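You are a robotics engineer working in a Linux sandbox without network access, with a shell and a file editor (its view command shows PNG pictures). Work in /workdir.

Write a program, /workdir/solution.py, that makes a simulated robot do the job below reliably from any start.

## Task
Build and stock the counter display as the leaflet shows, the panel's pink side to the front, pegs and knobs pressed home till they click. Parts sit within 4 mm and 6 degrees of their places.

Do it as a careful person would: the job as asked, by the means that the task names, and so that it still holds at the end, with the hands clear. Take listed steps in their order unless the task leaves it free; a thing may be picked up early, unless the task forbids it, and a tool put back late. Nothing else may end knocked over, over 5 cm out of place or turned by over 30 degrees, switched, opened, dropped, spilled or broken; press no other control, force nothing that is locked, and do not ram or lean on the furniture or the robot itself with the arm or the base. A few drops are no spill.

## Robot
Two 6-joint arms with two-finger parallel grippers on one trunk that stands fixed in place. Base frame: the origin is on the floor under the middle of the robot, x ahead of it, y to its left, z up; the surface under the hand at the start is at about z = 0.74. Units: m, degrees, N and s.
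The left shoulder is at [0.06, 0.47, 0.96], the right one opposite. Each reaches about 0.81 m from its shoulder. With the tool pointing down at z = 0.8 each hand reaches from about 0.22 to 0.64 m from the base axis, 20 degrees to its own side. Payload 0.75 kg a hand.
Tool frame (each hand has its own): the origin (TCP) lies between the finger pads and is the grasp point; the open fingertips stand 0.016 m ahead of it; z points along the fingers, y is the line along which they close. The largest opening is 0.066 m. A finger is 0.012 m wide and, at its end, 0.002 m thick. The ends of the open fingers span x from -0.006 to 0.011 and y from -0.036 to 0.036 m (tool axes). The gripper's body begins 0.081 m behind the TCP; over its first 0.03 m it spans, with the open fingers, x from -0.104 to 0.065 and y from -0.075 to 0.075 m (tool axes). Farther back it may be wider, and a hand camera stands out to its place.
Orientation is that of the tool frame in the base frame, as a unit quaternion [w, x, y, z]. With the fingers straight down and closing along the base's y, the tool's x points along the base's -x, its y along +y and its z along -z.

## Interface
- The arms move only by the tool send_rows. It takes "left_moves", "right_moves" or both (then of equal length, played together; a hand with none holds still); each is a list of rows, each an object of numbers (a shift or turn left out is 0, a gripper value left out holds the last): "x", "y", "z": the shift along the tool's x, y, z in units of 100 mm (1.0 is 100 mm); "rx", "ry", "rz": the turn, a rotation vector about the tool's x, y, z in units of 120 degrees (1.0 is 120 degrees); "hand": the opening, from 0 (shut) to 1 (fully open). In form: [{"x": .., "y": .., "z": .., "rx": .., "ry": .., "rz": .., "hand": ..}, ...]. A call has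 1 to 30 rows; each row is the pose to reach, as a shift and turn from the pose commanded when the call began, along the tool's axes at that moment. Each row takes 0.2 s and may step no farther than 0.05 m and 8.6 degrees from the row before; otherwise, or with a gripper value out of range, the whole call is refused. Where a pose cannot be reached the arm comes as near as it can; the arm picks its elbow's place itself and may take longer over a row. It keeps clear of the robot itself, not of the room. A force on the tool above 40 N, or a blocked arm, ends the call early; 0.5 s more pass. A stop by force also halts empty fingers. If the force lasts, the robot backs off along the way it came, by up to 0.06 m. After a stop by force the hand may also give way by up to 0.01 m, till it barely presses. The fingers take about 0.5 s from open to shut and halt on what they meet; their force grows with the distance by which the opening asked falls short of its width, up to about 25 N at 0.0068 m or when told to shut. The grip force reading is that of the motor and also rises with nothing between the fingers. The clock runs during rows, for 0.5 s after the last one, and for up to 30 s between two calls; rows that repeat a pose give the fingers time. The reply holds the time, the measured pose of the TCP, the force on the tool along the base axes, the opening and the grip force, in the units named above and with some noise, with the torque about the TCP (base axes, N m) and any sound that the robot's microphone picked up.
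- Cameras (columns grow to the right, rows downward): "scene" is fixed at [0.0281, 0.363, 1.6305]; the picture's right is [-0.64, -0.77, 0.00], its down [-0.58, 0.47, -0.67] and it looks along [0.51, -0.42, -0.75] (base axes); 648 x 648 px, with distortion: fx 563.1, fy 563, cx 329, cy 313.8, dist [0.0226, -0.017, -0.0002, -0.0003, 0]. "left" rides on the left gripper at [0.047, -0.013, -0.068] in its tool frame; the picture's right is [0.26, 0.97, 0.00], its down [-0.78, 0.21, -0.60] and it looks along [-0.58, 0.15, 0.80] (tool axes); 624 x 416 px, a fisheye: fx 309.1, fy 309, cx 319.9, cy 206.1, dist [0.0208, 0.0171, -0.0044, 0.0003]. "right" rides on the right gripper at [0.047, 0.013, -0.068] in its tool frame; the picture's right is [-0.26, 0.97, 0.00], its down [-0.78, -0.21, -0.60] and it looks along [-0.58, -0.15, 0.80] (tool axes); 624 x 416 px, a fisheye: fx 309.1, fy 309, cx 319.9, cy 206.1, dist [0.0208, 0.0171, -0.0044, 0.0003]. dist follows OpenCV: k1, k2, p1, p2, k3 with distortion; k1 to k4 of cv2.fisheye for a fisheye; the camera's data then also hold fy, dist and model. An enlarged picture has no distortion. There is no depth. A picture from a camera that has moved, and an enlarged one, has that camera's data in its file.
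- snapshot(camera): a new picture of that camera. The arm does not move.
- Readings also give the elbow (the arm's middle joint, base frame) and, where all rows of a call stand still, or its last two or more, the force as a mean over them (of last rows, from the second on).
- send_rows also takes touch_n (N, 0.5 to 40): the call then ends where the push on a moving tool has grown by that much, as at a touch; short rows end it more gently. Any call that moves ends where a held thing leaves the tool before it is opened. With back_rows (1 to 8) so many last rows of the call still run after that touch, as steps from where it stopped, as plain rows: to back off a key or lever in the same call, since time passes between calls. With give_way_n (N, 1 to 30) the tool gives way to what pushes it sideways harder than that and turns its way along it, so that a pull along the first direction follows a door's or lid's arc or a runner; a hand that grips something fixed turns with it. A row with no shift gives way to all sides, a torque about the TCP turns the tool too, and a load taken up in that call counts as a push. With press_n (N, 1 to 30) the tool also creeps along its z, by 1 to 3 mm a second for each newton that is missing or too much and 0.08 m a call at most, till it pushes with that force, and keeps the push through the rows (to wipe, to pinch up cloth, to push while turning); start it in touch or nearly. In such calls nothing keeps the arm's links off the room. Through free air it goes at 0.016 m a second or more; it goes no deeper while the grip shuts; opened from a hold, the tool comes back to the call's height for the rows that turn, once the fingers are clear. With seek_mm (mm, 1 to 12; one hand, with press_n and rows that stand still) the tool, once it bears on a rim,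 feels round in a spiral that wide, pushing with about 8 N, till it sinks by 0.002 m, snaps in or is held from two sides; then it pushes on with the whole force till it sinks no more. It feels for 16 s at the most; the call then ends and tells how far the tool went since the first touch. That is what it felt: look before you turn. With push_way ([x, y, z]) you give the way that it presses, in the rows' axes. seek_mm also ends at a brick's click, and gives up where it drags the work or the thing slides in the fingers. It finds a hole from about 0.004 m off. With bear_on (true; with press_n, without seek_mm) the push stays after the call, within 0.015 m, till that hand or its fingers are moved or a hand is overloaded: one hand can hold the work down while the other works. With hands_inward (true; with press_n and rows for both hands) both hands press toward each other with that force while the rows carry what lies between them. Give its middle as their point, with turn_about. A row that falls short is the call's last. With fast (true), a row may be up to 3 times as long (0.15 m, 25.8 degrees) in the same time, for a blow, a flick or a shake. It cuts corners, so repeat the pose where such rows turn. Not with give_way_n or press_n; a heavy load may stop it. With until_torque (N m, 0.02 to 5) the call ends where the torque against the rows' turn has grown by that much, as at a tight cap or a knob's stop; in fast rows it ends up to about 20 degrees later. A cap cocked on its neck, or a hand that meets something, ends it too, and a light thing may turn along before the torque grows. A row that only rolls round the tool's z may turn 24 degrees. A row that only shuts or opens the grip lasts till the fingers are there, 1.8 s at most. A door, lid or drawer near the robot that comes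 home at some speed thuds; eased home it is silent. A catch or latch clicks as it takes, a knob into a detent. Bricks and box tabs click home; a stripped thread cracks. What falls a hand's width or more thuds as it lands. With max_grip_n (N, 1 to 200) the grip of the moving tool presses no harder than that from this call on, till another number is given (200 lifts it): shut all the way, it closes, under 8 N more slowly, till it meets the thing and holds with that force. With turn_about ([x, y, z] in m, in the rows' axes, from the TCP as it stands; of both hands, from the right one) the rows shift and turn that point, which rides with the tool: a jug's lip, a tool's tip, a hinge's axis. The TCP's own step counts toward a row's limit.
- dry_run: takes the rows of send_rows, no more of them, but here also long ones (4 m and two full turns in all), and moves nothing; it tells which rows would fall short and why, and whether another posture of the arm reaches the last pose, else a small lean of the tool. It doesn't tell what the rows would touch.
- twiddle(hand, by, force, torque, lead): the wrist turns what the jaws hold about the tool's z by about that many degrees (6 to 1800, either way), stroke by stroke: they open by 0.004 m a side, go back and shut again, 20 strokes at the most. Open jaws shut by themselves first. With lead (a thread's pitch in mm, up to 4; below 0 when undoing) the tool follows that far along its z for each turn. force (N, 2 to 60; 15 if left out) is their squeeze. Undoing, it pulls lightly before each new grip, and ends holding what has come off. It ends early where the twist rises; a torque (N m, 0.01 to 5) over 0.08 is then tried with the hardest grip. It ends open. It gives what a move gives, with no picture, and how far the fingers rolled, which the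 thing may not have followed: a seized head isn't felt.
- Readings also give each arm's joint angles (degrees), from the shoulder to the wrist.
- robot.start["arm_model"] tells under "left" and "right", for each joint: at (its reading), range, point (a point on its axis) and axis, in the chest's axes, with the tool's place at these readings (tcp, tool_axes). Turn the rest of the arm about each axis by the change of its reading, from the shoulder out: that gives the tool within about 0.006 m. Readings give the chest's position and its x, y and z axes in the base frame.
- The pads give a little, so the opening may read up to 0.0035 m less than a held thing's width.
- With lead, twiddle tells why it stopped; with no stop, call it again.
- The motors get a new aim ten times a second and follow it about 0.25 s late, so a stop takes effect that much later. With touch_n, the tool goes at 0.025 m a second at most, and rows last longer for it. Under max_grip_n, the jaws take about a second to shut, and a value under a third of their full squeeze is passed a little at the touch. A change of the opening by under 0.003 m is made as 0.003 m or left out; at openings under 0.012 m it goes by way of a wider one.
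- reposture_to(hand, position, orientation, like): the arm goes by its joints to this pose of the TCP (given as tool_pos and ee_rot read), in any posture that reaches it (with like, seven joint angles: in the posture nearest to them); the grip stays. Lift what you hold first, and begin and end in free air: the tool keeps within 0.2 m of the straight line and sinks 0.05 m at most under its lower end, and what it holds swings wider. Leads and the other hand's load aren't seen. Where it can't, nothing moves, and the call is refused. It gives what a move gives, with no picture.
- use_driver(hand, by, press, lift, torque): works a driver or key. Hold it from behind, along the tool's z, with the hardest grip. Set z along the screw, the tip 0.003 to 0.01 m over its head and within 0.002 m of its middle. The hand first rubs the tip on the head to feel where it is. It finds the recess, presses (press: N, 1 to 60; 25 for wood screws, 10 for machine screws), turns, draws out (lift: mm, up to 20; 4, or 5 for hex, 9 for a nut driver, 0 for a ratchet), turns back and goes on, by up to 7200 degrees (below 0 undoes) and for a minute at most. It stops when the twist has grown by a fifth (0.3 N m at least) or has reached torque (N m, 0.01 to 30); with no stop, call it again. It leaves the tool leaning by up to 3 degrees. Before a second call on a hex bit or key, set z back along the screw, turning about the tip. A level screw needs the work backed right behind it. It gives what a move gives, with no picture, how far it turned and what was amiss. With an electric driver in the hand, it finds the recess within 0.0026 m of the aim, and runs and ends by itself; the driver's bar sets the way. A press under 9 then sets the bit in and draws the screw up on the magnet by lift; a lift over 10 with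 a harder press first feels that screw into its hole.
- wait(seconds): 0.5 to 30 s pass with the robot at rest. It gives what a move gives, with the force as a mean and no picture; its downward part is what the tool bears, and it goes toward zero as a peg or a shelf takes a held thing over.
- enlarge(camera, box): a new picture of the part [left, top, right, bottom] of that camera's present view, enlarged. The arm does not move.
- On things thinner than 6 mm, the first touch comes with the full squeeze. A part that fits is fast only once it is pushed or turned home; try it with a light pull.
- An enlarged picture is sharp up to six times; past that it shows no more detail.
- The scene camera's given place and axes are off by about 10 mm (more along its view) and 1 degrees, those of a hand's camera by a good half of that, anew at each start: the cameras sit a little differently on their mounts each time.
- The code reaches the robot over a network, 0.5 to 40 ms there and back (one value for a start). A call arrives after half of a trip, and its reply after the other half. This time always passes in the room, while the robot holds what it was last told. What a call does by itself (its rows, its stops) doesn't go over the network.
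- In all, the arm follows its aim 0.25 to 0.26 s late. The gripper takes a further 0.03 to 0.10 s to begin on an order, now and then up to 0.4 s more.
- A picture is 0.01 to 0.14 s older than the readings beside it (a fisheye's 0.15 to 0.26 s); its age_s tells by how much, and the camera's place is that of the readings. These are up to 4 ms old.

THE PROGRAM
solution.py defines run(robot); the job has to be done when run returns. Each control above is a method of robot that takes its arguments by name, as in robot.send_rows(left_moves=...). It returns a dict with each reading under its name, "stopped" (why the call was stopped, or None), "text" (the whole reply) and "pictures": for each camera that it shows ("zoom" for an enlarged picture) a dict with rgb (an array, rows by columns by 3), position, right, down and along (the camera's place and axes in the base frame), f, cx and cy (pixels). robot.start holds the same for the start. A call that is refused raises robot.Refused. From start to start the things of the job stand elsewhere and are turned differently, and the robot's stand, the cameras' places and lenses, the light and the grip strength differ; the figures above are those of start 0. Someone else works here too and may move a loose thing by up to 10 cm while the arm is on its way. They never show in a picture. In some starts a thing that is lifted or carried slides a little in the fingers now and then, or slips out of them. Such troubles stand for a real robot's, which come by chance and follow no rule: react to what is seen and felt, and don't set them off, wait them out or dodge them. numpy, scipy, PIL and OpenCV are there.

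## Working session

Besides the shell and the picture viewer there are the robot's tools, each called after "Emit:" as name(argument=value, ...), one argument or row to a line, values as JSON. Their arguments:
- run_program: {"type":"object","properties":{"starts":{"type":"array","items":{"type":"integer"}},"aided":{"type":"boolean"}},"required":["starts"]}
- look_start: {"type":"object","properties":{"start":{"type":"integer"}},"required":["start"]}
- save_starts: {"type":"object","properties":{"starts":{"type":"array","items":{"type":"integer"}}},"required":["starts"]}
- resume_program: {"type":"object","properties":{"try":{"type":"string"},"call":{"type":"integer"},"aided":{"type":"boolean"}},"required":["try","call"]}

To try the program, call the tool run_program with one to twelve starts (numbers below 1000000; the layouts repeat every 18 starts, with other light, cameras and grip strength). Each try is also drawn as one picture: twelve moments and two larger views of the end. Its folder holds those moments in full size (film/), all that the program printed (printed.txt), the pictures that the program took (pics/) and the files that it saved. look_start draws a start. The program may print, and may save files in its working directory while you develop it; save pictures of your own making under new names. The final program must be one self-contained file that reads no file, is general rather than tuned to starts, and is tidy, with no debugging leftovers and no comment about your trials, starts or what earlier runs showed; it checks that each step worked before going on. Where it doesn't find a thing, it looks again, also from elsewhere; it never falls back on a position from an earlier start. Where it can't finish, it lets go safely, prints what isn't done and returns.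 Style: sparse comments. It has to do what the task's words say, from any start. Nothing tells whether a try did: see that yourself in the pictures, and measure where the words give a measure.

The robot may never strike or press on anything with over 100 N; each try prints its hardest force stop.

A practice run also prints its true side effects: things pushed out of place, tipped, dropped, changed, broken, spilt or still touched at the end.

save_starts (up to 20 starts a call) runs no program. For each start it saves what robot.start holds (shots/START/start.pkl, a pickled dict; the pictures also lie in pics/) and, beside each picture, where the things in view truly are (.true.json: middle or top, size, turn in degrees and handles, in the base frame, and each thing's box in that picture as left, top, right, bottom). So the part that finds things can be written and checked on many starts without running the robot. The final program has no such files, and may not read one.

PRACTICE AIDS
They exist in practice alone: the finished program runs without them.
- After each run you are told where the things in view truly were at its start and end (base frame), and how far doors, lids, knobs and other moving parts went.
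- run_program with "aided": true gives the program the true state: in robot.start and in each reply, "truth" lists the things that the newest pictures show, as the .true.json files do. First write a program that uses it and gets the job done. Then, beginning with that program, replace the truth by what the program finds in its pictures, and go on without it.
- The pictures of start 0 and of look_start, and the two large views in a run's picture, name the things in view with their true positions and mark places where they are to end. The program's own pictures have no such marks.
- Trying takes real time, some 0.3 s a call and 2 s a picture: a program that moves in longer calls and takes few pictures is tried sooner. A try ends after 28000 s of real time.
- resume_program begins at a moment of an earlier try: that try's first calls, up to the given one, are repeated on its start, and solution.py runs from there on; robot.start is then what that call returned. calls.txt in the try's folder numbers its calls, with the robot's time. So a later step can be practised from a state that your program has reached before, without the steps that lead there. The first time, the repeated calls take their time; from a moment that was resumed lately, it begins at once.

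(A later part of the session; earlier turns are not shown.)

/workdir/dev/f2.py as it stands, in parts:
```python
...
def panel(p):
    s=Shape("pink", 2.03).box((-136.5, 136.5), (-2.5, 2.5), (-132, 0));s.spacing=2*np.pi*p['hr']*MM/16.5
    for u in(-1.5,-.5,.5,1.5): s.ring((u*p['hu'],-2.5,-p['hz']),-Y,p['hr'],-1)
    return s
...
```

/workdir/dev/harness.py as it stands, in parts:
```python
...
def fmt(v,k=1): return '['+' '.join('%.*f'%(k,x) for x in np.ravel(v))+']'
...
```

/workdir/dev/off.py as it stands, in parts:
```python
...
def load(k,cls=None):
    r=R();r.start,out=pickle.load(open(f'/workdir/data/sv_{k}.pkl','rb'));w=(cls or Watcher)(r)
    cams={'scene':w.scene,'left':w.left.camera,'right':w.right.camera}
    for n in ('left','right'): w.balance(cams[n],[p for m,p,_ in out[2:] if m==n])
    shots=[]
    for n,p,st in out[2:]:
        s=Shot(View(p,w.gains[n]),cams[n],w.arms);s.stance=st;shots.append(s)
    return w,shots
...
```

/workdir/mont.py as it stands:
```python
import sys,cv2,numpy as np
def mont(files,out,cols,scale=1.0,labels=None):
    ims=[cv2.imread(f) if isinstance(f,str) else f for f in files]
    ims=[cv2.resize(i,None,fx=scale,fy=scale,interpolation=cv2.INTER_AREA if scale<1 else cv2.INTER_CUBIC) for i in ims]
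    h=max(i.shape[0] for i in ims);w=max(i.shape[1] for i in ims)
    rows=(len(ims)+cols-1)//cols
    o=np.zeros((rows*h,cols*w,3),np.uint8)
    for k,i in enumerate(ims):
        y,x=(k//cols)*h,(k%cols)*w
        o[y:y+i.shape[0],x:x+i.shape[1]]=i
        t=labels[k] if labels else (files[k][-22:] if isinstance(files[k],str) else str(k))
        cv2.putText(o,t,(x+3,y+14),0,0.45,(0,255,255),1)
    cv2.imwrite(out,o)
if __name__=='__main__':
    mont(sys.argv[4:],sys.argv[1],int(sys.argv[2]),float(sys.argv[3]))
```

```bash
cd /workdir; python3 mont.py v/a.png 2 1 runs/068_start47/ov/1241_2*.jpg; cat > /tmp/q.py <<'E'
from harness import *
import sys
for r in sys.argv[1:]:
    job=pickle.load(open(f'/workdir/runs/{r}/lastlook.pkl','rb'))[0]
    for p in job.pegs:
        rel=inv(job.panel.pose)@p.pose
        print(r,fmt(rel[:3,3]/MM),'axis',fmt(np.arcsin(rel[[0,2],2])/DEG),'x',fmt(rel[:3,0],2))
    for c in job.cards: print('  card',fmt((inv(job.panel.pose)@c.pose)[:3,3]/MM))
E
./py /tmp/q.py 068_start47 068_start37 068_start45
```

```text
068_start47 [-94.2 -3.0 -17.4] axis [2.0 2.4] x [-0.87 0.01 0.50]
068_start47 [-31.4 -2.8 -17.9] axis [0.8 1.8] x [-0.87 -0.00 0.50]
068_start47 [30.7 -3.0 -18.1] axis [1.1 1.7] x [-0.97 0.01 0.26]
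068_start47 [92.8 -2.7 -17.9] axis [0.2 0.1] x [-0.97 0.00 -0.26]
  card [-94.9 -28.0 -20.9]
  card [-31.5 -28.5 -20.8]
  card [29.7 -28.7 -20.1]
  card [92.6 -27.9 -19.8]
068_start37 [-94.3 -2.7 -17.3] axis [0.7 2.9] x [-0.87 -0.01 0.50]
068_start37 [-31.4 -2.7 -17.7] axis [0.3 0.3] x [-0.87 0.00 0.50]
068_start37 [30.8 -2.5 -18.1] axis [0.3 0.3] x [-1.00 0.01 0.00]
068_start37 [92.9 -1.8 -17.9] axis [0.4 -1.5] x [-0.97 -0.00 -0.26]
  card [-93.8 -28.3 -20.8]
  card [-32.1 -28.0 -19.9]
  card [30.9 -27.1 -19.4]
  card [92.5 -27.6 -20.1]
068_start45 [-93.4 -2.6 -17.7] axis [0.2 1.2] x [-0.87 -0.01 0.50]
068_start45 [-31.2 -2.9 -18.2] axis [0.2 1.6] x [-0.87 -0.01 0.50]
068_start45 [31.1 -2.9 -17.8] axis [0.0 1.8] x [-1.00 0.00 0.00]
068_start45 [92.9 -2.3 -18.1] axis [-0.4 0.9] x [-0.97 -0.00 -0.26]
  card [-91.9 -27.1 -19.9]
  card [-32.2 -29.3 -21.8]
  card [31.5 -27.9 -20.5]
  card [92.8 -26.5 -20.3]
```

View /workdir/v/a.png

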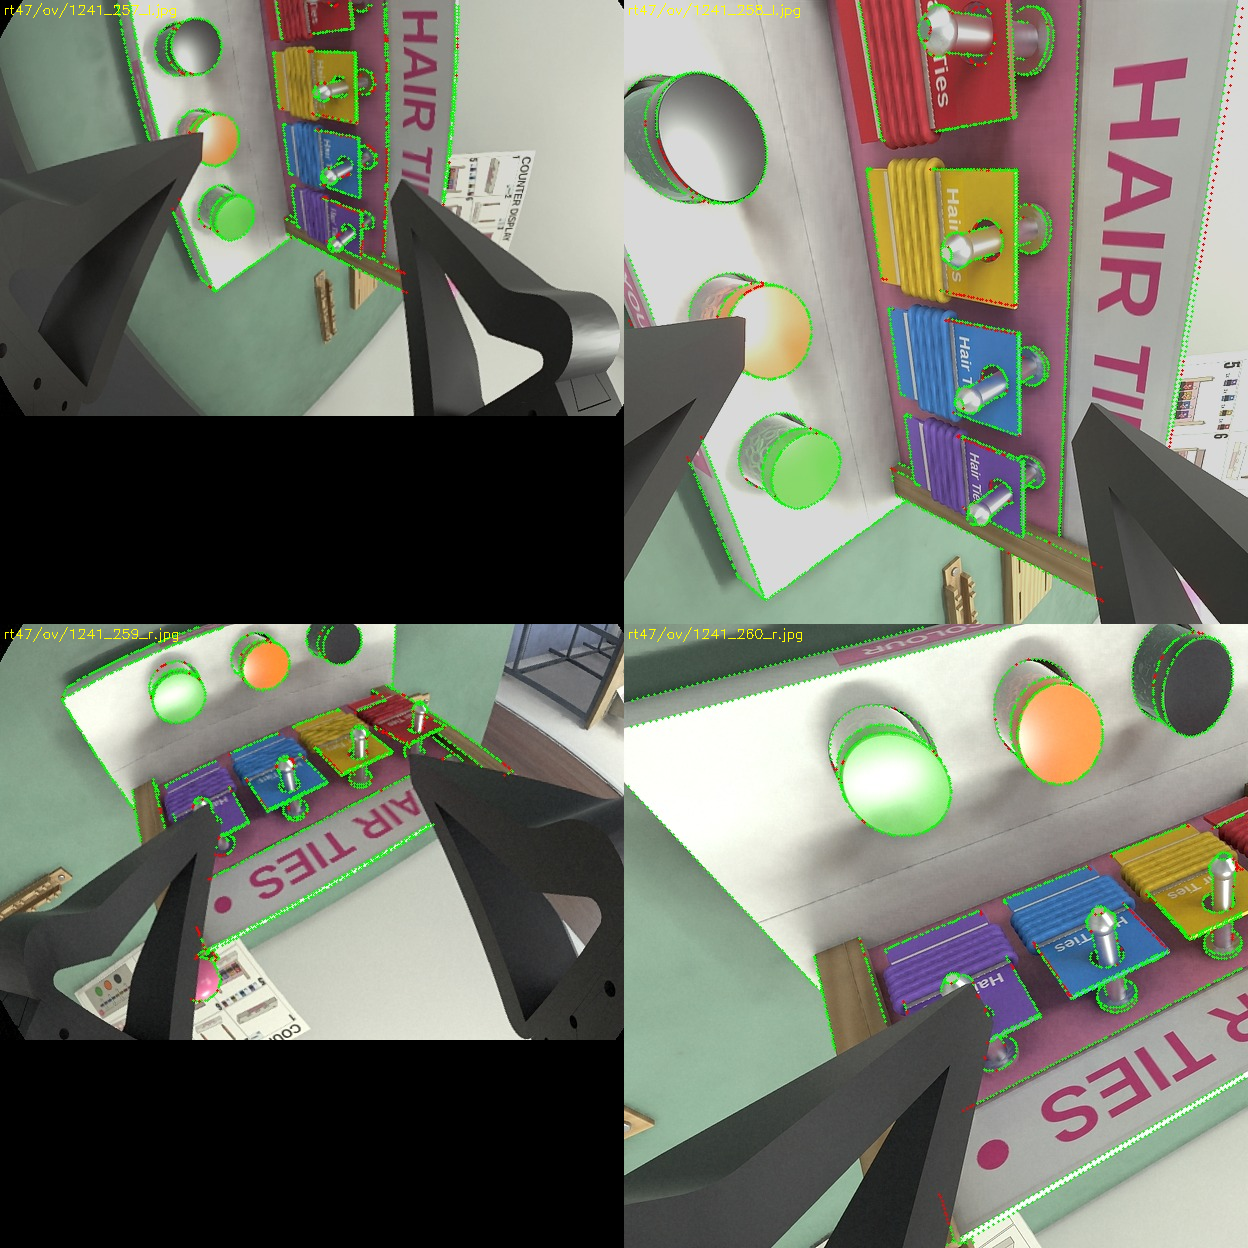

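```bash
cd /workdir; ./lg 068_start47 | awk '/^#470 /,/^#520 /' | grep -v "   see" | cut -c1-250; cat src/05_arm.py
```

```text
#470 {'right': 3} [0.3652, 0.0391, 0.9053] F[-15.9, -8.2, 3.6] w0.0084 g32.4 
  > press 12.0 12.0 [0.3 1.8 0.8] [0.2 0.5 3.4] [-16 -8 4] [11 1 -2]
#471 {'left': 1} [0.409, 0.0517, 0.8762] F[9.3, 1.8, -1.2] w0.0 g23.7 
#472 {'right': 3} [0.3653, 0.0393, 0.9048] F[-17.9, -7.4, 3.1] w0.0084 g32.8 
  > press 14.5 14.5 [0.4 2.0 0.3] [0.3 0.6 3.8] [-18 -7 3] [12 1 -1]
#473 {'left': 1} [0.4093, 0.0514, 0.8773] F[4.8, 6.3, -1.3] w0.0 g24.4 
#474 {'right': 3} [0.365, 0.0389, 0.9048] F[-26.1, -15.0, -0.6] w0.0084 g33.2 
  > press 17.0 17.0 [0.2 1.6 0.3] [0.3 0.3 5.1] [-26 -15 -1] [5 6 -1]
#475 {'left': 1} [0.4091, 0.0515, 0.8772] F[28.3, -6.0, -0.6] w0.0 g23.6 
#476 {'right': 3} [0.3654, 0.0389, 0.9048] F[-25.1, -11.5, 1.1] w0.0084 g32.9 
  > press 19.5 19.5 [0.5 1.6 0.4] [0.6 0.3 4.3] [-25 -12 1] [28 -6 -2]
#477 {'left': 1} [0.4095, 0.0512, 0.8773] F[24.7, -2.3, -0.6] w0.0 g24.0 
#478 {'right': 3} [0.3652, 0.0395, 0.905] F[-0.8, -0.4, 0.0] w0.0084 g33.7  stopped in row 3 (right hand): the force on the tool passed its limit at 40 N 
  > press 22.0 22.0 [0.3 2.2 0.5] [0.8 0.4 4.7] [-1 -0 0] [-1 0 -1]
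#479 {'left': 1} [0.4091, 0.0516, 0.8775] F[-6.9, 5.2, -1.3] w0.0 g24.1 
#480 {'right': 1} [0.3691, 0.0388, 0.9053] F[-14.6, 0.0, 0.6] w0.0084 g33.1 
#481 {'left': 1} [0.4176, 0.0557, 0.8767] F[10.2, -4.4, -1.2] w0.0 g24.2 
#482 {'right': 1} [0.3746, 0.0362, 0.9057] F[-6.2, 3.2, 1.1] w0.0084 g33.3 
#483 {'left': 1} [0.4188, 0.0564, 0.8768] F[3.2, -1.5, -0.5] w0.0 g24.5 
#484 {'right': 1} [0.3744, 0.0358, 0.9054] F[-6.4, -0.1, -2.2] w0.0084 g32.8 
#485 {'left': 1} [0.4219, 0.0587, 0.8768] F[-5.0, 3.6, -0.4] w0.0 g23.8 
#486 {'right': 1} [0.3689, 0.0376, 0.9047] F[-3.8, -0.9, -0.9] w0.0084 g33.3 
#487 {'left': 1} [0.4278, 0.0604, 0.876] F[-4.7, 2.6, -1.4] w0.0 g24.4 
#488 {'right': 1} [0.3667, 0.0388, 0.9046] F[-1.9, -0.9, -0.7] w0.0084 g33.0 
#489 {'left': 1} [0.4343, 0.064, 0.8764] F[-8.3, 5.1, -0.3] w0.0 g24.3 
#490 {'right': 6} [0.3583, 0.0379, 0.8999] F[12.4, 17.6, -2.9] w0.0084 g33.2 
  > seen peg aside [0.0 4.2 -4.5] gaps [5.4] sd [0.17 0.35 0.27] tilt [-0.1 0.2 -0.5]
#493 {'right': 4} [0.3608, 0.0361, 0.8997] F[9.0, 15.0, -3.7] w0.0084 g33.0 
#494 {'right': 4} [0.3627, 0.0345, 0.9008] F[-2.2, 0.4, -9.4] w0.0084 g33.0 
#495 {'right': 4} [0.3662, 0.035, 0.9066] F[-7.7, -8.4, -2.8] w0.0087 g32.6 
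  > press 2.0 2.0 [3.7 -0.7 1.2] [0.2 0.0 0.1] [-8 -8 -3] [1 -0 -1]
#496 {'left': 1} [0.4547, 0.0764, 0.8792] F[-6.4, 4.4, -3.3] w0.0 g24.1 
#497 {'right': 3} [0.3692, 0.0356, 0.9045] F[-14.3, -12.8, 2.5] w0.0087 g33.3 
  > press 4.5 4.5 [6.7 -0.2 -0.9] [19.8 12.5 2.0] [-14 -13 2] [-4 2 -2]
#498 {'left': 1} [0.4558, 0.0761, 0.8791] F[10.6, -5.6, -3.4] w0.0 g23.5 
#499 {'right': 1} [0.3693, 0.0357, 0.9046] F[-0.1, 4.5, 1.4] w0.0087 g33.1 
#500 {'left': 1} [0.4569, 0.077, 0.8796] F[7.0, -4.1, -2.3] w0.0 g23.7 
#501 {'right': 1} [0.3688, 0.0357, 0.9046] F[-3.4, -2.3, -0.5] w0.0087 g33.5 
#502 {'left': 1} [0.4606, 0.0795, 0.88] F[-5.6, 3.0, -3.2] w0.0 g24.1 
#503 {'right': 6} [0.3607, 0.0346, 0.9013] F[13.0, 18.7, -2.4] w0.0087 g33.0 
  > seen peg aside [-0.0 -0.3 -2.9] gaps [2.3] sd [0.21 0.67 0.64] tilt [0.4 -0.8 -1.1]
#506 {'right': 3} [0.3601, 0.0354, 0.9007] F[12.5, 17.7, -1.8] w0.0087 g33.2 
#507 {'right': 3} [0.3626, 0.0374, 0.9048] F[5.6, 7.6, -4.9] w0.0087 g32.7 
#508 {'right': 3} [0.3665, 0.0348, 0.9041] F[6.0, 11.7, 3.9] w0.0087 g33.4 
  > press 2.0 2.0 [3.8 -1.4 -0.2] [0.1 -0.0 0.3] [6 12 4] [-1 -0 -2]
#509 {'left': 1} [0.481, 0.0928, 0.8813] F[13.6, -6.3, -2.9] w0.0 g24.1 
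#510 {'right': 3} [0.3694, 0.0348, 0.9037] F[-14.3, -14.5, 3.2] w0.0087 g33.0 
  > press 4.5 4.5 [6.7 -1.4 -0.7] [19.1 14.0 0.5] [-14 -14 3] [12 -6 -2]
#511 {'left': 1} [0.4812, 0.0931, 0.8815] F[7.4, -3.9, -2.8] w0.0 g24.0 
#512 {'right': 1} [0.3696, 0.0352, 0.9038] F[3.8, 8.5, 3.2] w0.0087 g33.2 
#513 {'left': 1} [0.4817, 0.0939, 0.8821] F[5.4, -2.0, -2.7] w0.0 g24.0 
#514 {'right': 1} [0.3689, 0.0355, 0.9037] F[0.8, 2.3, 1.1] w0.0087 g32.9 
#515 {'left': 1} [0.4845, 0.0965, 0.8823] F[-1.9, 1.5, -3.6] w0.0 g24.1 
#516 {'right': 6} [0.3615, 0.0349, 0.9012] F[13.0, 17.0, -2.1] w0.0087 g33.2 
  > seen peg aside [-0.0 0.3 -1.9] gaps [2.0] sd [0.21 0.74 0.65] tilt [-0.3 0.3 0.1]
#519 {'right': 3} [0.3608, 0.0363, 0.9053] F[-2.5, -3.7, -8.1] w0.0087 g32.4 
#520 {'right': 3} [0.3624, 0.035, 0.8996] F[-11.5, -15.6, -1.3] w0.0087 g33.1 

# ---------------------------------------------------------------- an arm

UPPER, FOREARM, HAND = np.array([0.05955, 0, 0.3]), 0.3, 0.2
LIMITS = np.array([[-170, -100, 12, -165, 10, -170], [170, 68, 170, 165, 122, 170]]) * DEG
SAG = np.array([0, 1.44, 0.7, 5, 3.2, 5]) * DEG
FRICTION = np.array([0.13, 0.47, 0.35, 0.15, 0.2, 0.18]) * DEG
LOAD_FRICTION = np.array([0, 0.66, 0.1, 0, 0, 0]) * DEG
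STIFFNESS = np.array([200, 200, 400, 56, 88, 56])
WANDER = variances(0.5, 0.12)
OPENING = 0.066
FINGER = finger_beads()


def leeway(q):
    """How far joints are from their limits, and from folding the gripper against the forearm."""
    folded = np.maximum(103 * DEG - q[..., 4], 100 * DEG - abs(q[..., 5]))
    return np.minimum(np.minimum(q - LIMITS[0], LIMITS[1] - q).min(-1), folded)


class Arm:
    """Kinematics and their errors. Joint angles are the motors' own unless they are called true."""

    def __init__(self, belief, side, start):
        self.belief, self.side, self.sign = belief, side, 1 if side == "left" else -1
        self.mirror = np.array([self.sign, 1, 1, self.sign, 1, self.sign])
        self.shoulder = np.add(start["arm_model"][side]["point"][1], start["chest position"])
        self.slot = belief.enrol(self, 15)
        self.errors = np.zeros(15)  # each joint's offset, its give under weight, and the shoulder's shift
        belief.reset(self.slot, np.diag(np.r_[np.array([0.9, 0.4, 0.4, 3, 1.5, 3, 0, 0.3, 0.5, 4, 4, 4]) * DEG,
                                              [5 * MM] * 3] ** 2))
        self.palm = palm_beads(self.sign)
        self.load, self.held_width, self.opening, self.way_out = None, 0.0, OPENING, None
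        self.read(start)
        self.command = self.flange(self.joints)
        self.drift, self.stick = np.zeros(6), np.zeros(6)  # what is learnt of the joints' sag and friction
        self.calls = np.inf  # since the commanded pose was last known for sure
        self.tool, self.camera = Body(belief, side + " tool"), Body(belief, side)
        self.tool.put(self.pose, WANDER, self)
        self.mount = inv(self.command) @ camera_pose(start["pictures"][side])
        self.camera.put(self.tool.pose @ self.mount, variances(np.array([3.2, 3.2, 6.5]), 0.35), self.tool)

    def read(self, reply):
        w, x, y, z = reply[self.side + "_ee_rot"]
        reading = pose(reply[self.side + "_tool_pos"], Rotation.from_quat([x, y, z, w]).as_matrix())
        angles = np.delete(reply[self.side + "_joint angles"], 2) * DEG * self.mirror
        reading[:3, :3] = between(reading, self.flange(angles), [0.4])[0, :3, :3]
        self.joints = self.refine(angles, reading)
        self.width = reply[self.side + "_grip_width"]
        self.force = np.array(reply.get(self.side + "_mean force", reply[self.side + "_wrist_force"]))

    def refine(self, joints, reading):
        """The joints near the given ones that lead to a pose that was read."""
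        for _ in range(2):
            now = self.flange(joints)
            miss = np.r_[(reading - now)[:3, 3], rotvec(reading[:3, :3] @ now[:3, :3].T)]
            slope = self.jacobian(joints)
            joints = joints + np.linalg.solve(slope.T @ slope + 1e-5 * np.eye(6), slope.T @ miss)
        return joints

    def chain(self, q):
        """The points and directions of the six axes, and the tool's pose."""
        r1 = spin(2, -q[..., 0])
        r2 = r1 @ spin(1, q[..., 1])
        r3 = r2 @ spin(1, q[..., 2])
        r5 = r3 @ spin(2, -q[..., 3]) @ spin(1, q[..., 4])
        elbow = self.shoulder + r2 @ UPPER
        wrist = elbow + FOREARM * r3[..., 2]
        shoulder = np.broadcast_to(self.shoulder, elbow.shape)
        points = np.stack([shoulder, shoulder, elbow, wrist, wrist, wrist], -2)
        axes = np.stack([-r1[..., 2], r1[..., 1], r1[..., 1], -r3[..., 2], r5[..., 1], -r5[..., 2]], -2)
        return points, axes, pose(wrist + HAND * r5[..., 2], r5 @ spin(2, -q[..., 5]))

    def flange(self, q):
        return self.chain(q)[2]

    def jacobian(self, q, point=None):
        points, axes, tool = self.chain(q)
        return np.vstack([np.cross(axes, (tool[:3, 3] if point is None else point) - points).T, axes.T])

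    def weight(self, q):
        """The torque of the arm's own weight about each joint, in a measure of its own."""
        points, axes, tool = self.chain(q)
        masses = (points[..., 2, :], 1.0, 2), (points[..., 3, :], 0.7, 5), (apply(tool, (-0.012, 0, -0.12)), 1.0, 6)
        return sum(mass * (np.arange(6) < n) * (axes * np.cross(at[..., None, :] - points, -Z)).sum(-1)
                   for at, mass, n in masses)

    def true(self, q):
        return q + self.errors[:6] + self.errors[6:12] * self.weight(q)

    @property
    def pose(self):
        return shifted(self.flange(self.true(self.joints)), self.errors[12:])

    def slope(self):
        rows = np.zeros((6, len(self.belief.cov)))
        turns = self.jacobian(self.true(self.joints), -self.errors[12:])
        rows[:, self.slot] = np.hstack([turns, turns * self.weight(self.joints), np.eye(6, 3)])
        return rows

    def correct(self, step):
        self.errors = self.errors + step

    def wander(self, since):
        """Lets the part of the tool's error that no joint explains change with the way gone."""
        keep = np.exp(-abs(self.joints - since).sum() / 1.2)
        self.belief.rewrite(self.tool.slot, keep * np.eye(len(self.belief.cov))[self.tool.slot])
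        self.tool.local = nudge(keep * offset(np.eye(4), self.tool.local))
        self.tool.loosen((1 - keep ** 2) * WANDER)

    def tool_at(self, q):
        return shifted(self.flange(self.true(q)), self.errors[12:]) @ self.tool.local

    def solve(self, goal):
        """The joints that bring the tool to its true poses, and the slack (reachable if positive)."""
        goal = goal @ inv(self.tool.local)
        way = goal[..., :3, 3] - HAND * goal[..., :3, 2] - self.shoulder - self.errors[12:]
        upper, crank, span = norm(UPPER), np.arctan2(UPPER[0], UPPER[2]), norm(way)
        bend = np.arccos(np.clip((span ** 2 - upper ** 2 - FOREARM ** 2) / (2 * upper * FOREARM), -1, 1))
        q1, q3 = -bearing(way), bend + crank
        q2 = np.arctan2(norm(way[..., :2]), way[..., 2]) - crank \
            - np.arctan2(FOREARM * np.sin(bend), upper + FOREARM * np.cos(bend))
        r = spin(1, -q2 - q3) @ spin(2, q1) @ goal[..., :3, :3]
        true = np.stack([q1, q2, q3, -bearing(r[..., :2, 2]), np.arccos(np.clip(r[..., 2, 2], -1, 1)),
                         -np.arctan2(r[..., 2, 1], -r[..., 2, 0])], -1)
        q = 2 * true - self.true(true)
        return q, np.minimum(leeway(q), (upper + FOREARM - 0.002 - span) / 0.06)

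    def play(self, q):
        return FRICTION + self.stick + LOAD_FRICTION * abs(self.weight(q))

    def rest(self, q):
        """The command under which the joints stay at q without leaning on their friction."""
        return q - SAG * self.weight(q) + self.drift

    def give(self, q, force):
        """What the command has to add for the tool to push with a force, and a torque if one follows it."""
        return self.jacobian(q)[:len(force)].T @ force / STIFFNESS

    def hand_beads(self, width):
        finger = FINGER + [0, width / 2, 0, 0]
        return np.vstack([finger, finger * [1, -1, 1, 1], self.palm])

    def beads(self, q, width=None, load=None):
        """Centres and radii of spheres that fill the arm and, if given, spheres that ride on the tool."""
        points, _, tool = self.chain(self.true(q))
        hand = self.hand_beads(self.width if width is None else width)
        hand = hand if load is None else np.vstack([hand, load])
        shoulder, elbow, wrist = (points[..., k:k + 1, :] for k in (1, 2, 3))
        links = [shoulder + np.linspace(0, 1, 5)[:, None] * (elbow - shoulder),
                 elbow + np.linspace(0.12, 0.9, 8)[:, None] * (wrist - elbow)]
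        centres = np.concatenate(links + [apply(tool @ self.tool.local, hand[:, :3])], -2)
        return centres + self.errors[12:], np.r_[0.07, 0.06, 0.06, 0.065, 0.05, [0.038] * 8, hand[:, 3]]

    def load_beads(self):
        if self.load:
            return np.column_stack([apply(self.load.local, self.load.beads[:, :3]), self.load.beads[:, 3]])
```

```bash
cd /workdir; cat src/06_motion.py
```

```text
# ---------------------------------------------------------------- moving

EFFORT = np.array([0.55, 0.5, 0.4, 0.2, 0.22, 0.14])  # metres of way that a radian of each joint counts for
HARDLY = np.array([0.02, 0.03, 0.04, 0.2, 0.08, 0.2]) * DEG
MARGIN = 0.022
STRETCHED = 46 * DEG
PLATFORM_X, PLATFORM_Z = 0.185, 0.84
PLATFORM = Solid(grid((-1, PLATFORM_X), (-1, 1), (0, PLATFORM_Z)))  # what the robot stands on


def eased(length):
    """Shares of a way that is `length` full steps long, slow at both ends."""
    steps = np.r_[0.5, np.ones(max(0, int(np.ceil(length - 1.45)))), 0.6, 0.27, 0.1]
    return np.cumsum(steps) / steps.sum()


def strides(poses, step, turn_step):
    """The length of each move between poses, in steps of the given sizes."""
    turns = norm(rotvec(np.swapaxes(poses[:-1, :3, :3], 1, 2) @ poses[1:, :3, :3]))
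    return np.maximum(norm(np.diff(poses[:, :3, 3], axis=0)) / step, turns / turn_step)


class Mover:
    """Drives the arms and keeps them off what is known of the room."""

    def __init__(self, robot):
        self.robot = robot
        self.belief = Belief()
        self.left, self.right = self.arms = [Arm(self.belief, side, robot.start) for side in ("left", "right")]
        self.things, self.fixtures = [], []
        self.heard = ""

    def other(self, arm):
        return self.right if arm is self.left else self.left

    # ------------------------------------------------------------ clearance

    def obstacles(self, skip=()):
        return [(body.shape, body.pose) for body in self.things + self.fixtures if body.known and body not in skip]

    def gaps(self, centres, radii, skip=(), arm=None, most=0.05, floor=TABLE):
        """For each set of spheres, its smallest gap to the room and to the given arm."""
        points = centres.reshape(-1, 3)
        sizes = np.broadcast_to(radii, centres.shape[:-1]).ravel()
        x, y, z = points.T
        gap = np.minimum(np.minimum(z - floor, np.maximum(x - PLATFORM_X, z - PLATFORM_Z)) - sizes, most)

        def within(low, high):
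            near = np.flatnonzero((z < high[2] + sizes + most) & (z > low[2] - sizes - most))
            reach = (sizes[near] + most)[:, None]
            return near[((points[near] > low - reach) & (points[near] < high + reach)).all(1)]

        for shape, place in self.obstacles(skip):
            corners = apply(place, np.vstack([solid.corners for solid in shape.solids]))
            near = within(corners.min(0), corners.max(0))
            if len(near):
                gap[near] = np.minimum(gap[near], shape.distance(apply(inv(place), points[near])) - sizes[near])
        if arm:
            theirs, their_radii = arm.beads(arm.joints)
            for part in np.array_split(np.arange(len(theirs)), [5, 13]):
                reach = their_radii[part, None]
                near = within((theirs[part] - reach).min(0), (theirs[part] + reach).max(0))
                if len(near):
                    apart = (cdist(points[near], theirs[part]) - their_radii[part]).min(1)
                    gap[near] = np.minimum(gap[near], apart - sizes[near] - 0.008)
        return gap.reshape(centres.shape[:-1]).min(-1)

    def clearance(self, arm, q, width=None, load=None, skip=(), alone=False):
        centres, radii = arm.beads(q, width, load)
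        return self.gaps(centres, radii, [*skip, arm.load], None if alone else self.other(arm))

    def route(self, arm, goal):
        """Corner points of a free way in joint space, if one is found."""
        ends = np.array([arm.joints, goal])
        load = arm.load_beads()
        room = self.clearance(arm, ends, None, load)
        tools = arm.tool_at(ends)

        def reach(a, b):
            """How far the straight way from a to b is free."""
            q = np.linspace(a, b, int(norm((b - a) * EFFORT) / 0.012) + 2)
            gone = cdist(arm.tool_at(q)[:, :3, 3], tools[:, :3, 3])
            needed = np.minimum((room - 0.002 + 0.25 * gone).min(1), MARGIN)
            free = (leeway(q) > min(0, leeway(ends).min() - 0.01)) & (self.clearance(arm, q, None, load) >= needed)
            return b if free.all() else q[max(0, int(0.8 * (free.argmin() - 1)))]

        def grow(tree, towards):
            nearest = tree[norm((np.array([way[-1] for way in tree]) - towards) * EFFORT).argmin()]
            tree.append(nearest + [reach(nearest[-1], towards)])
            return tree[-1]

        def length(way):
            return norm(np.diff(way, axis=0) * EFFORT).sum() + 0.05 * len(way)

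        if reach(ends[0], goal) is goal:
            return [goal]
        trees, found = [[[ends[0]]], [[ends[1]]]], []
        for k in range(500):
            up, back, inward = RNG.uniform(0, (0.25, 0.1, 0.1)) * RNG.uniform(0.2, 1)
            tool = tools[k % 2]
            aside = shifted(tool, up * Z - back * tool[:3, 2] + inward * unit((arm.shoulder - tool[:3, 3]) * [1, 1, 0]))
            drawn = ends[0] + RNG.uniform(0, 1, 6) * (ends[1] - ends[0]) + RNG.normal(size=6) * 0.3 - (0, 0.3, 0.1, 0, 0, 0)
            first = grow(trees[k % 2], arm.solve(aside)[0] if k < 8 or k % 6 < 2 else drawn)
            second = grow(trees[1 - k % 2], first[-1])
            if second[-1] is first[-1]:
                found.append((first + second[-2::-1])[::1 - 2 * (k % 2)])
            if found and k > 16:
                break
        else:
            return None
        way = min(found, key=length)
        for _ in range(12 * len(way)):
            i, j = np.sort(RNG.choice(len(way) - 1, 2, replace=False)) if len(way) > 2 else (0, 0)
            a, b = (way[k] + share * (way[k + 1] - way[k]) for k, share in ((i, RNG.choice((0, 0, 0.5))), (j, RNG.choice((1, 1, 0.5)))))
            shorter = [corner for corner, _ in itertools.groupby(map(tuple, np.round(way[:i + 1] + [a, b] + way[j + 1:], 9)))]
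            if length(shorter) < length(way) - 1e-6 and reach(a, b) is b:
                way = list(np.array(shorter))
        return way[1:]

    # ------------------------------------------------------------ commands

    def take(self, reply):
        for arm in self.arms:
            before = arm.joints
            arm.read(reply)
            arm.wander(before)
        self.heard += reply["text"]

    def send(self, arm, commands, hand=None, **options):
        """Plays joint commands as rows. Returns whether they all ran."""
        poses = [arm.command]
        for goal in arm.flange(np.array(commands)):
            n = int(strides(np.array([poses[-1], goal]), 0.049, 8.4 * DEG)[0]) + 1
            poses += list(between(poses[-1], goal, np.arange(1, n + 1) / n))
        while len(poses) > 1:
            twists = np.array([offset(poses[0], goal) for goal in poses[1:31]])
            twists = twists[:np.argmax(np.r_[norm(twists[:, 3:]) > 160 * DEG, True])]
            rows = [dict(zip(("x", "y", "z", "rx", "ry", "rz"), map(float, np.r_[t[:3] * 10, t[3:] / (120 * DEG)])))
                    for t in twists]
            if hand is not None:
                rows[0]["hand"] = float(np.clip(hand / OPENING, 0, 1))
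            reply = self.robot.send_rows(**{arm.side + "_moves": rows}, **options)
            self.take(reply)
            poses = poses[len(rows):]
            arm.command, arm.calls = poses[0], arm.calls + 1
            if reply["stopped"] or any(words in reply["text"] for words in ("stopped in row", "out of reach")):
                arm.command, arm.calls = arm.flange(arm.rest(arm.joints)), np.inf
                return False
        return True

    def follow(self, arm, path, force=None, hand=None, rest=False):
        """Leads the joints along a path, ahead of their sag and friction."""
        path = np.array(path)
        start, way = arm.joints, np.zeros(6)
        commands = []
        forces = np.broadcast_to(np.zeros(3) if force is None else force, (len(path), np.shape(force)[-1] if np.ndim(force) else 3))
        for before, q, push in zip([start, *path], path, forces):
            way = np.where(abs(q - before) > 2e-5, np.sign(q - before), way)
            commands.append(arm.rest(q) + way * arm.play(q) + arm.give(q, push))
        done = self.send(arm, commands + commands[-1:] + [arm.rest(path[-1])] * rest, hand)
        if done and force is None:
            moved = abs(path[-1] - path[max(-len(path), -5)]) > 0.8 * DEG
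            arm.drift = arm.drift + 0.4 * moved * np.clip(path[-1] - arm.joints, -0.6 * DEG, 0.6 * DEG)
        return done

    def resume(self, arm):
        """Makes the commanded pose known again."""
        goal = arm.flange(arm.rest(arm.joints) - arm.drift)
        x, y, z, w = Rotation.from_matrix(goal[:3, :3]).as_quat()
        try:
            self.take(self.robot.reposture_to(hand=arm.side, position=goal[:3, 3].tolist(), orientation=[w, x, y, z],
                                              like=np.insert(arm.joints * arm.mirror / DEG, 2, 0).tolist()))
        except self.robot.Refused:
            return
        arm.command, arm.drift, arm.calls = goal, np.zeros(6), 0

    def draw_in(self, arm):
        """Bends an outstretched elbow. Friction feigns a great force there, unless shoulder and elbow move in turn."""
        bend = STRETCHED - arm.joints[2]
        steps = arm.joints + bend * np.array([[0, 0, 0, 0, 0, 0], [0, -0.7, 0, 0, 0, 0], [0, -0.7, 1, 0, 0, 0]])
        wrists = arm.chain(arm.true(steps))[0][:, 3]
        steps[1:, 3:] = arm.solve(shifted(arm.tool.pose, wrists[1:] - wrists[0]))[0][:, 3:]
        path = np.vstack([a + eased(bend / (3 * DEG))[:, None] * (b - a) for a, b in zip(steps, steps[1:])])
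        room = self.clearance(arm, np.vstack([arm.joints, path]), None, arm.load_beads())
        if leeway(path).min() > 0 and room.min() > min(room[0] - 0.002, MARGIN):
            self.follow(arm, path)

    def travel(self, arm, goal, hand=None, way_made=True):
        """Goes round the obstacles to a pose or to joint angles."""
        if np.ndim(goal) == 2:
            goal, slack = arm.solve(goal)
            if slack < -0.03:
                raise Trouble(f"out of the {arm.side} arm's reach")
        for _ in range(4):
            if arm.joints[2] < min(STRETCHED - 4 * DEG, goal[2] - 10 * DEG):
                self.draw_in(arm)
            if arm.calls > 15:
                self.resume(arm)
            way, path = self.route(arm, goal), [arm.joints]
            if not way and not self.other(arm).load and way_made:
                self.park(self.other(arm), False)
                way = self.route(arm, goal)
            if not way:
                raise Trouble(f"no free way for the {arm.side} arm")
            for corner in way:
                poses = arm.flange(np.linspace(path[-1], corner, 20))
                length = max(19 * strides(poses, 0.043, 7.5 * DEG).max(), abs(corner - path[-1]).max() / (9 * DEG))
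                path += list(path[-1] + eased(length)[:, None] * (corner - path[-1]))
            if self.follow(arm, path[1:], hand=None if arm.load else hand, rest=True):
                return
            self.check_hold(arm)
            if arm.joints[2] > STRETCHED + 5 * DEG:
                break
        raise Trouble(f"the {arm.side} arm was stopped on its way")

    def line(self, arm, goal, step=0.012, force=None):
        """Moves the tool straight to a true pose, with a force behind it if one is given."""
        start = arm.tool.pose
        length = strides(np.array([start, goal]), step, min(step / 0.18, 7 * DEG))[0]
        path, slack = arm.solve(between(start, goal, eased(length)))
        if slack[-1] < -0.12:
            raise Trouble(f"out of the {arm.side} arm's reach")
        return self.follow(arm, path, force)

    def ease(self, arm, goal, step=0.003, force=np.zeros(3), learn=0.15):
        """A short, exact move. Joints that hardly have to turn keep their command; the others' misses are noted."""
        start, q = arm.joints, arm.solve(goal)[0]
        way = np.sign(q - start) * (abs(q - start) > HARDLY)
        first, last = (np.where(way.astype(bool) | force.any(), arm.rest(k) + way * arm.play(k) + arm.give(k, force),
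                                arm.refine(start, arm.command)) for k in (start, q))
        shares = eased(norm((goal - arm.tool.pose)[:3, 3]) / step)
        done = self.send(arm, first + shares[1:, None] * (last - first))
        miss = learn * abs(way) * np.clip(q - arm.joints, -0.5 * DEG, 0.5 * DEG)
        arm.drift, arm.stick = arm.drift + miss, np.clip(arm.stick + way * miss, -0.7 * FRICTION, FRICTION)
        return done

    def settle(self, arm, goal, point=(0, 0, 0), tolerance=0.6 * MM, lean=0.7 * DEG, tries=8, loose=None):
        """Corrects the tool till a point of it is where `goal` has it; along `loose` it matters less."""
        stretch = np.eye(3) - (0 if loose is None else 0.7 * np.outer(loose, loose))
        for _ in range(tries):
            q, now = arm.joints, arm.tool.pose
            miss, tilt = stretch @ (apply(goal, point) - apply(now, point)), rotvec(goal[:3, :3] @ now[:3, :3].T)
            if norm(miss) < tolerance and norm(tilt) < lean:
                return True
            slope = arm.jacobian(arm.true(q), apply(now, point) - arm.errors[12:])
            weight = 0.6 * tolerance / lean
            rows = np.vstack([stretch @ slope[:3], weight * slope[3:]])
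            wish = np.r_[miss, weight * tilt * (norm(tilt) > 0.6 * lean)]
            step = np.linalg.solve(rows.T @ rows + np.diag([1e-5, 1e-3, 1e-5, 2e-3, 2e-3, 1e-4]), rows.T @ wish)
            step *= abs(step) * norm(rows.T) > 0.25 * tolerance
            held = arm.refine(q, arm.command) - arm.rest(q)
            edge = np.sign(step) * arm.play(q)
            held = np.where((edge - held) * step > 0, held + 0.85 * (edge - held), held)
            if not self.send(arm, [arm.rest(q) + held + step] * 2):
                break
        return False

    def grip(self, arm, width, force=None):
        options = {} if force is None else {"max_grip_n": force}
        self.send(arm, [arm.refine(arm.joints, arm.command)], width, **options)

    def check_hold(self, arm):
        if arm.load and (arm.width < arm.held_width - 0.0035 or arm.width < 0.0003):
            part, arm.load = arm.load, None
            part.attach(None)
            raise Lost(part)

    def relax(self, arm):
        """Takes the push off the tool."""
        self.send(arm, [arm.rest(arm.joints)] * 2)

    def park(self, arm, way_made=True):
        self.travel(arm, aim((0.27, 0.45 * arm.sign, 1.07), 0, 5 * DEG), way_made=way_made)
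```

```bash
cd /workdir; ./lg 068_start37 | awk '/^#508 /,/^#535 /' | grep -v "   see" | cut -c1-200; grep -h "^521\|^522" runs/068_start37/calls.txt | cut -c1-300; ./lg 068_start47 | awk '/^#520 /,/STEP peg3/' | grep -v "   see" | grep -v '^#' | grep -v eased | cut -c1-150 | head -70
```

```text
#508 {'left': 1} [0.4187, -0.0356, 0.9079] F[-2.1, 7.5, -1.6] w0.0 g23.7
#509 {'right': 3} [0.3721, -0.0732, 0.9026] F[-13.0, -4.1, -9.2] w0.0086 g33.4
  > press 9.5 9.5 [1.1 0.4 -0.5] [0.8 0.2 1.5] [-13 -4 -9] [-0 8 -2]
#510 {'left': 1} [0.4186, -0.0357, 0.9085] F[25.5, -11.6, -0.5] w0.0 g24.0
#511 {'right': 3} [0.3723, -0.0728, 0.9032] F[-26.9, -22.6, 0.1] w0.0086 g33.3
  > press 12.0 12.0 [1.3 0.8 0.1] [0.9 0.4 1.6] [-27 -23 0] [24 -11 -0]
#512 {'left': 1} [0.4188, -0.0355, 0.9084] F[29.9, -13.6, 0.3] w0.0 g23.9 left hand out of reach, approached as far as the arm can: row 1 (row 1: the arm would meet the other arm; short by 0.005 m and
#513 {'right': 3} [0.3728, -0.0727, 0.9032] F[-20.2, -8.5, -1.9] w0.0086 g33.1
  > press 14.5 14.5 [1.8 0.9 0.0] [1.3 0.5 1.6] [-20 -8 -2] [24 -10 0]
#514 {'left': 1} [0.4173, -0.0347, 0.9086] F[14.0, 0.9, -0.3] w0.0 g23.8 left hand out of reach, approached as far as the arm can: row 1 (row 1: the arm would meet the other arm; short by 0.017 m and 
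#515 {'right': 3} [0.371, -0.0715, 0.9034] F[-21.2, -8.2, 0.6] w0.0086 g33.5 right hand out of reach, approached as far as the arm can: row 1 (row 1: the arm would meet the other arm; short by 0.009 m
  > press 17.0 17.0 [-0.0 2.1 0.2] [-0.9 1.5 1.8] [-21 -8 1] [12 5 0]
#516 {'left': 1} [0.4168, -0.0343, 0.9088] F[12.3, 4.8, 0.6] w0.0 g23.7 left hand out of reach, approached as far as the arm can: row 1 (row 1: the arm would meet the other arm; short by 0.036 m and 5
#517 {'right': 3} [0.3765, -0.0696, 0.9062] F[-24.3, 11.5, 1.1] w0.0086 g32.9
  > press 19.5 19.5 [5.5 3.9 2.8] [2.5 3.9 2.0] [-24 12 1] [18 4 1]
#518 {'left': 1} [0.4191, -0.0313, 0.9093] F[35.9, -1.0, -0.2] w0.0 g24.0
#519 {'right': 4} [0.3765, -0.0686, 0.9083] F[-25.1, 11.5, -0.5] w0.0086 g33.0 right hand out of reach, approached as far as the arm can: row 1 (row 1: the arm would meet the other arm; short by 0.018
  > press 20.0 22.0 [5.5 4.9 4.9] [0.5 4.8 2.7] [-25 12 -0] [33 1 0]
#520 {'left': 1} [0.4181, -0.0309, 0.9096] F[32.4, 2.0, -0.4] w0.0 g23.5 left hand out of reach, approached as far as the arm can: row 1 (row 1: the arm would meet the other arm; short by 0.005 m and 
#521 {'right': 1} [0.3851, -0.0671, 0.9131] F[6.1, 8.2, 3.3] w0.0086 g33.1 stops so far: 1 stopped in row 1 (left hand): the arm was blocked; the commanded pose is now the measured one
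#522 {'left': 1} [0.4187, -0.0299, 0.9092] F[11.0, 7.4, 0.4] w0.0 g23.9 stops so far: 1
#523 {'right': 1} [0.3803, -0.0675, 0.9131] F[-9.5, 1.3, 6.5] w0.0086 g32.7 stops so far: 1
#524 {'left': 1} [0.4179, -0.0304, 0.9095] F[6.8, 7.9, 0.7] w0.0 g23.9 stops so far: 1
#525 {'right': 1} [0.3805, -0.0678, 0.9132] F[-4.7, 4.2, 5.1] w0.0086 g32.9 stops so far: 1
#526 {'left': 1} [0.4186, -0.0326, 0.9083] F[18.8, -6.1, 0.6] w0.0 g23.6 stops so far: 1
#527 {'right': 1} [0.3805, -0.0682, 0.913] F[2.8, 10.0, 6.1] w0.0086 g33.2 stops so far: 1
#528 {'left': 1} [0.4186, -0.0326, 0.9082] F[-4.1, 6.3, 0.0] w0.0 g24.0 stops so far: 1
#529 {'right': 1} [0.3774, -0.0676, 0.9118] F[4.3, 5.9, 2.0] w0.0086 g33.3 stops so far: 1
#530 {'left': 1} [0.4193, -0.0339, 0.9099] F[-15.1, 12.3, -0.1] w0.0 g23.5 stops so far: 1
#531 {'right': 6} [0.3687, -0.0685, 0.9091] F[12.9, 22.7, -0.5] w0.0086 g32.9 stops so far: 1
  > regarded peg aside [-0.3 1.1 5.8] gaps [4.2] sd [2.19 1.71 2.29] tilt [1.8 -2.0 0.1]
the peg is not to be seen in the hand
#535 {'right': 8} [0.3453, -0.0779, 0.9] F[10.8, 19.5, -0.5] w0.0086 g33.0 stops so far: 1
521 936.2 s send_rows
522 937.0 s send_rows
the peg does not click
  > regarded peg aside [0.1 3.0 -0.9] gaps [22.1] sd [0.75 1.49 0.39] tilt [0.2 1.5 1.6]
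  > seen peg aside [-0.0 -1.5 0.8] gaps [4.1] sd [0.17 0.49 0.21] tilt [-0.6 -0.8 -0.6]
  > pecked peg aside [0.0 1.0 -1.3] gaps [-3.3] sd [0.35 0.58 0.36] tilt [0.3 0.0 -0.2]
  > seen peg aside [-0.0 1.2 -1.7] gaps [-1.3] sd [0.36 0.63 0.22] tilt [-0.9 -0.1 -0.4]
  > seen peg aside [0.0 2.9 3.4] gaps [9.4] sd [0.17 0.33 0.18] tilt [1.2 -0.3 -0.0]
  > pecked peg aside [-0.0 -1.6 -0.2] gaps [-4.0] sd [0.33 0.44 0.34] tilt [-0.2 -0.3 -0.3]
  > seen peg aside [-0.0 -1.7 0.0] gaps [-0.5] sd [0.31 0.50 0.21] tilt [-1.8 0.5 -0.4]
  > seen peg aside [0.0 1.5 0.0] gaps [8.4] sd [0.17 0.36 0.18] tilt [1.4 -1.1 0.1]
  > pecked peg aside [0.0 0.0 0.1] gaps [-3.8] sd [0.33 0.45 0.33] tilt [0.3 0.0 0.0]
  > seen peg aside [0.0 0.2 -0.4] gaps [-4.8] sd [0.36 0.51 0.21] tilt [0.2 -0.8 0.0]
GRASP brace [-31.0 6.4 -31.0] [0.59 -0.41 -0.70] 0.15
  > braced [-1.3 -0.7 -3.7][0.1 -0.4 0.1] [36 42 70 44 73 9]
  > press 2.0 2.0 [-1.1 1.0 -1.6] [-1.0 -0.7 0.1] [6 16 -6] [20 -12 -5]
  > press 4.5 4.5 [-1.3 0.4 -1.7] [-1.2 -0.7 0.6] [8 19 -3] [8 -5 -1]
  > press 7.0 7.0 [-0.5 1.1 0.4] [-0.6 -0.3 0.9] [-6 3 -8] [11 -4 -3]
  > press 9.5 9.5 [-1.0 2.2 -0.4] [-0.9 1.2 2.0] [-13 -6 2] [0 6 -2]
  > press 12.0 12.0 [-0.9 1.1 -1.0] [-0.8 0.7 2.2] [1 17 -4] [12 -0 -2]
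  > press 14.5 14.5 [-0.6 1.5 0.4] [-0.8 1.0 2.5] [-16 -3 -9] [12 1 -3]
  > press 17.0 17.0 [-0.5 1.8 0.4] [-0.6 1.1 2.9] [-8 10 1] [15 0 -2]
  > press 19.5 19.5 [-0.7 2.8 1.1] [-0.9 1.3 3.4] [-18 0 -1] [20 -0 -1]
  > press 22.0 22.0 [-0.9 3.0 1.2] [-1.0 1.8 4.0] [-19 1 -2] [14 3 -2]
  > seen peg aside [0.1 6.7 0.8] gaps [9.2] sd [0.17 0.44 0.44] tilt [0.9 0.7 1.0]
  > press 2.0 2.0 [1.8 0.7 1.3] [1.3 0.7 0.2] [-15 -19 0] [-1 2 0]
  > press 4.5 4.5 [2.3 0.8 1.7] [0.7 -0.3 1.1] [-13 -12 3] [13 -6 -1]
  > press 7.0 7.0 [2.4 1.1 1.9] [0.7 0.0 1.4] [-22 -22 2] [14 -4 -1]
  > press 9.5 9.5 [2.6 1.8 1.7] [1.0 0.3 1.7] [-8 2 7] [13 -4 -2]
  > press 12.0 12.0 [2.8 2.0 1.6] [0.9 0.4 1.8] [-26 -21 -1] [25 -9 -1]
  > press 14.5 14.5 [2.7 2.1 1.5] [0.8 0.6 2.0] [-15 -2 5] [14 -2 -5]
  > press 17.0 17.0 [2.1 2.7 1.3] [0.5 1.1 2.3] [-17 -2 5] [25 -8 -2]
  > press 19.5 19.5 [1.8 2.5 1.0] [0.0 0.9 2.8] [-8 17 -6] [29 -9 -3]
  > press 22.0 22.0 [1.1 3.2 1.6] [-1.0 1.5 3.3] [-32 -17 -2] [21 -2 -4]
  > seen peg aside [0.0 4.5 6.2] gaps [5.4] sd [0.15 0.49 0.45] tilt [-4.6 0.4 1.0]
  > press 2.0 2.0 [2.7 -0.5 -1.2] [0.5 0.2 0.2] [-12 -15 0] [1 0 -1]
  > press 4.5 4.5 [4.3 0.1 -0.3] [-0.3 0.1 0.7] [-20 -20 1] [8 -2 -2]
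  > press 7.0 7.0 [4.5 0.4 0.2] [-0.3 0.5 1.2] [-16 -10 -3] [5 3 -3]
  > press 9.5 9.5 [6.0 0.5 -0.1] [-0.1 0.6 1.5] [-21 -18 0] [16 -5 -2]
  > press 12.0 12.0 [6.1 2.1 1.4] [0.0 0.9 1.6] [-26 -20 0] [16 -4 -2]
  > press 14.5 14.5 [6.5 2.5 1.9] [0.3 1.1 1.8] [-2 15 1] [15 -3 -3]
  > press 17.0 17.0 [6.6 2.6 0.8] [0.1 1.4 2.2] [-24 -10 3] [16 -2 -3]
  > press 19.5 19.5 [6.1 2.9 0.9] [-0.6 1.8 2.6] [-20 -3 -3] [15 2 -2]
  > press 22.0 22.0 [6.1 2.9 1.0] [-0.6 1.7 2.9] [-20 -1 -2] [21 -1 -2]
  > seen peg aside [-0.0 2.3 1.0] gaps [-2.1] sd [0.16 0.55 0.48] tilt [-2.4 -1.4 0.3]
the peg does not click
  > regarded peg aside [0.1 3.6 3.2] gaps [22.3] sd [0.52 1.17 0.40] tilt [-0.5 0.0 0.1]
  > seen peg aside [-0.0 -2.1 0.3] gaps [5.9] sd [0.18 0.69 0.23] tilt [0.0 -0.3 0.3]
  > pecked peg aside [0.0 1.2 -0.4] gaps [-3.4] sd [0.32 0.72 0.34] tilt [0.0 0.1 -0.1]
  > seen peg aside [-0.0 1.4 -0.7] gaps [-1.0] sd [0.32 0.73 0.24] tilt [-1.1 0.5 -0.3]
  > seen peg aside [0.0 1.9 1.0] gaps [8.8] sd [0.29 0.68 0.22] tilt [1.4 -0.3 -0.1]
  > pecked peg aside [0.0 -0.1 -1.5] gaps [-2.6] sd [0.37 0.71 0.32] tilt [0.2 0.0 -0.2]
  > seen peg aside [-0.0 0.1 -1.9] gaps [-0.9] sd [0.32 0.70 0.24] tilt [-0.8 0.6 -0.2]
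  > seen peg aside [0.0 2.2 1.4] gaps [9.5] sd [0.17 0.56 0.21] tilt [1.3 -0.6 0.0]
  > pecked peg aside [0.0 -0.5 -1.1] gaps [-3.5] sd [0.30 0.60 0.31] tilt [-0.0 -0.0 -0.1]
  > seen peg aside [-0.0 -0.5 -1.1] gaps [-0.7] sd [0.29 0.62 0.23] tilt [-1.1 0.7 -0.1]
  > seen peg aside [0.0 1.6 2.0] gaps [9.9] sd [0.17 0.53 0.21] tilt [-0.3 -1.1 0.5]
  > pecked peg aside [-0.0 -0.8 -0.4] gaps [-3.5] sd [0.34 0.58 0.35] tilt [0.2 -0.2 -0.2]
  > seen peg aside [-0.0 -1.0 -0.1] gaps [0.1] sd [0.29 0.60 0.23] tilt [-2.2 0.5 -0.2]
GRASP brace [-31.0 6.4 -31.0] [0.59 -0.41 -0.70] 0.09
  > braced [-0.8 -0.7 -0.2][0.3 -0.1 0.2] [36 45 66 44 76 9]
  > press 2.0 2.0 [0.1 -0.3 0.2] [-0.1 0.1 0.2] [-10 -10 3] [21 -13 -5]
  > press 4.5 4.5 [2.1 -0.8 -0.1] [-0.1 -0.0 -0.2] [-1 4 -6] [11 -4 -1]
  > press 7.0 7.0 [2.6 0.3 0.7] [-0.3 -0.0 -0.2] [-18 -15 2] [10 -4 -1]
  > press 9.5 9.5 [3.5 0.0 0.5] [-0.3 0.1 -0.1] [-20 -13 -0] [14 -4 -2]
  > press 12.0 12.0 [4.7 0.9 0.7] [-0.2 0.5 0.9] [-27 -20 0] [7 2 -4]
  > press 14.5 14.5 [6.3 -0.3 -0.7] [-1.4 0.6 2.2] [-13 -2 8] [10 2 -2]
  > left peg 185 [0.3 -0.1 -0.4][-2.1 0.0 -0.0]
CHECKPOINT peg2 740
STEP peg3 t=1086.7 03:48:04
```

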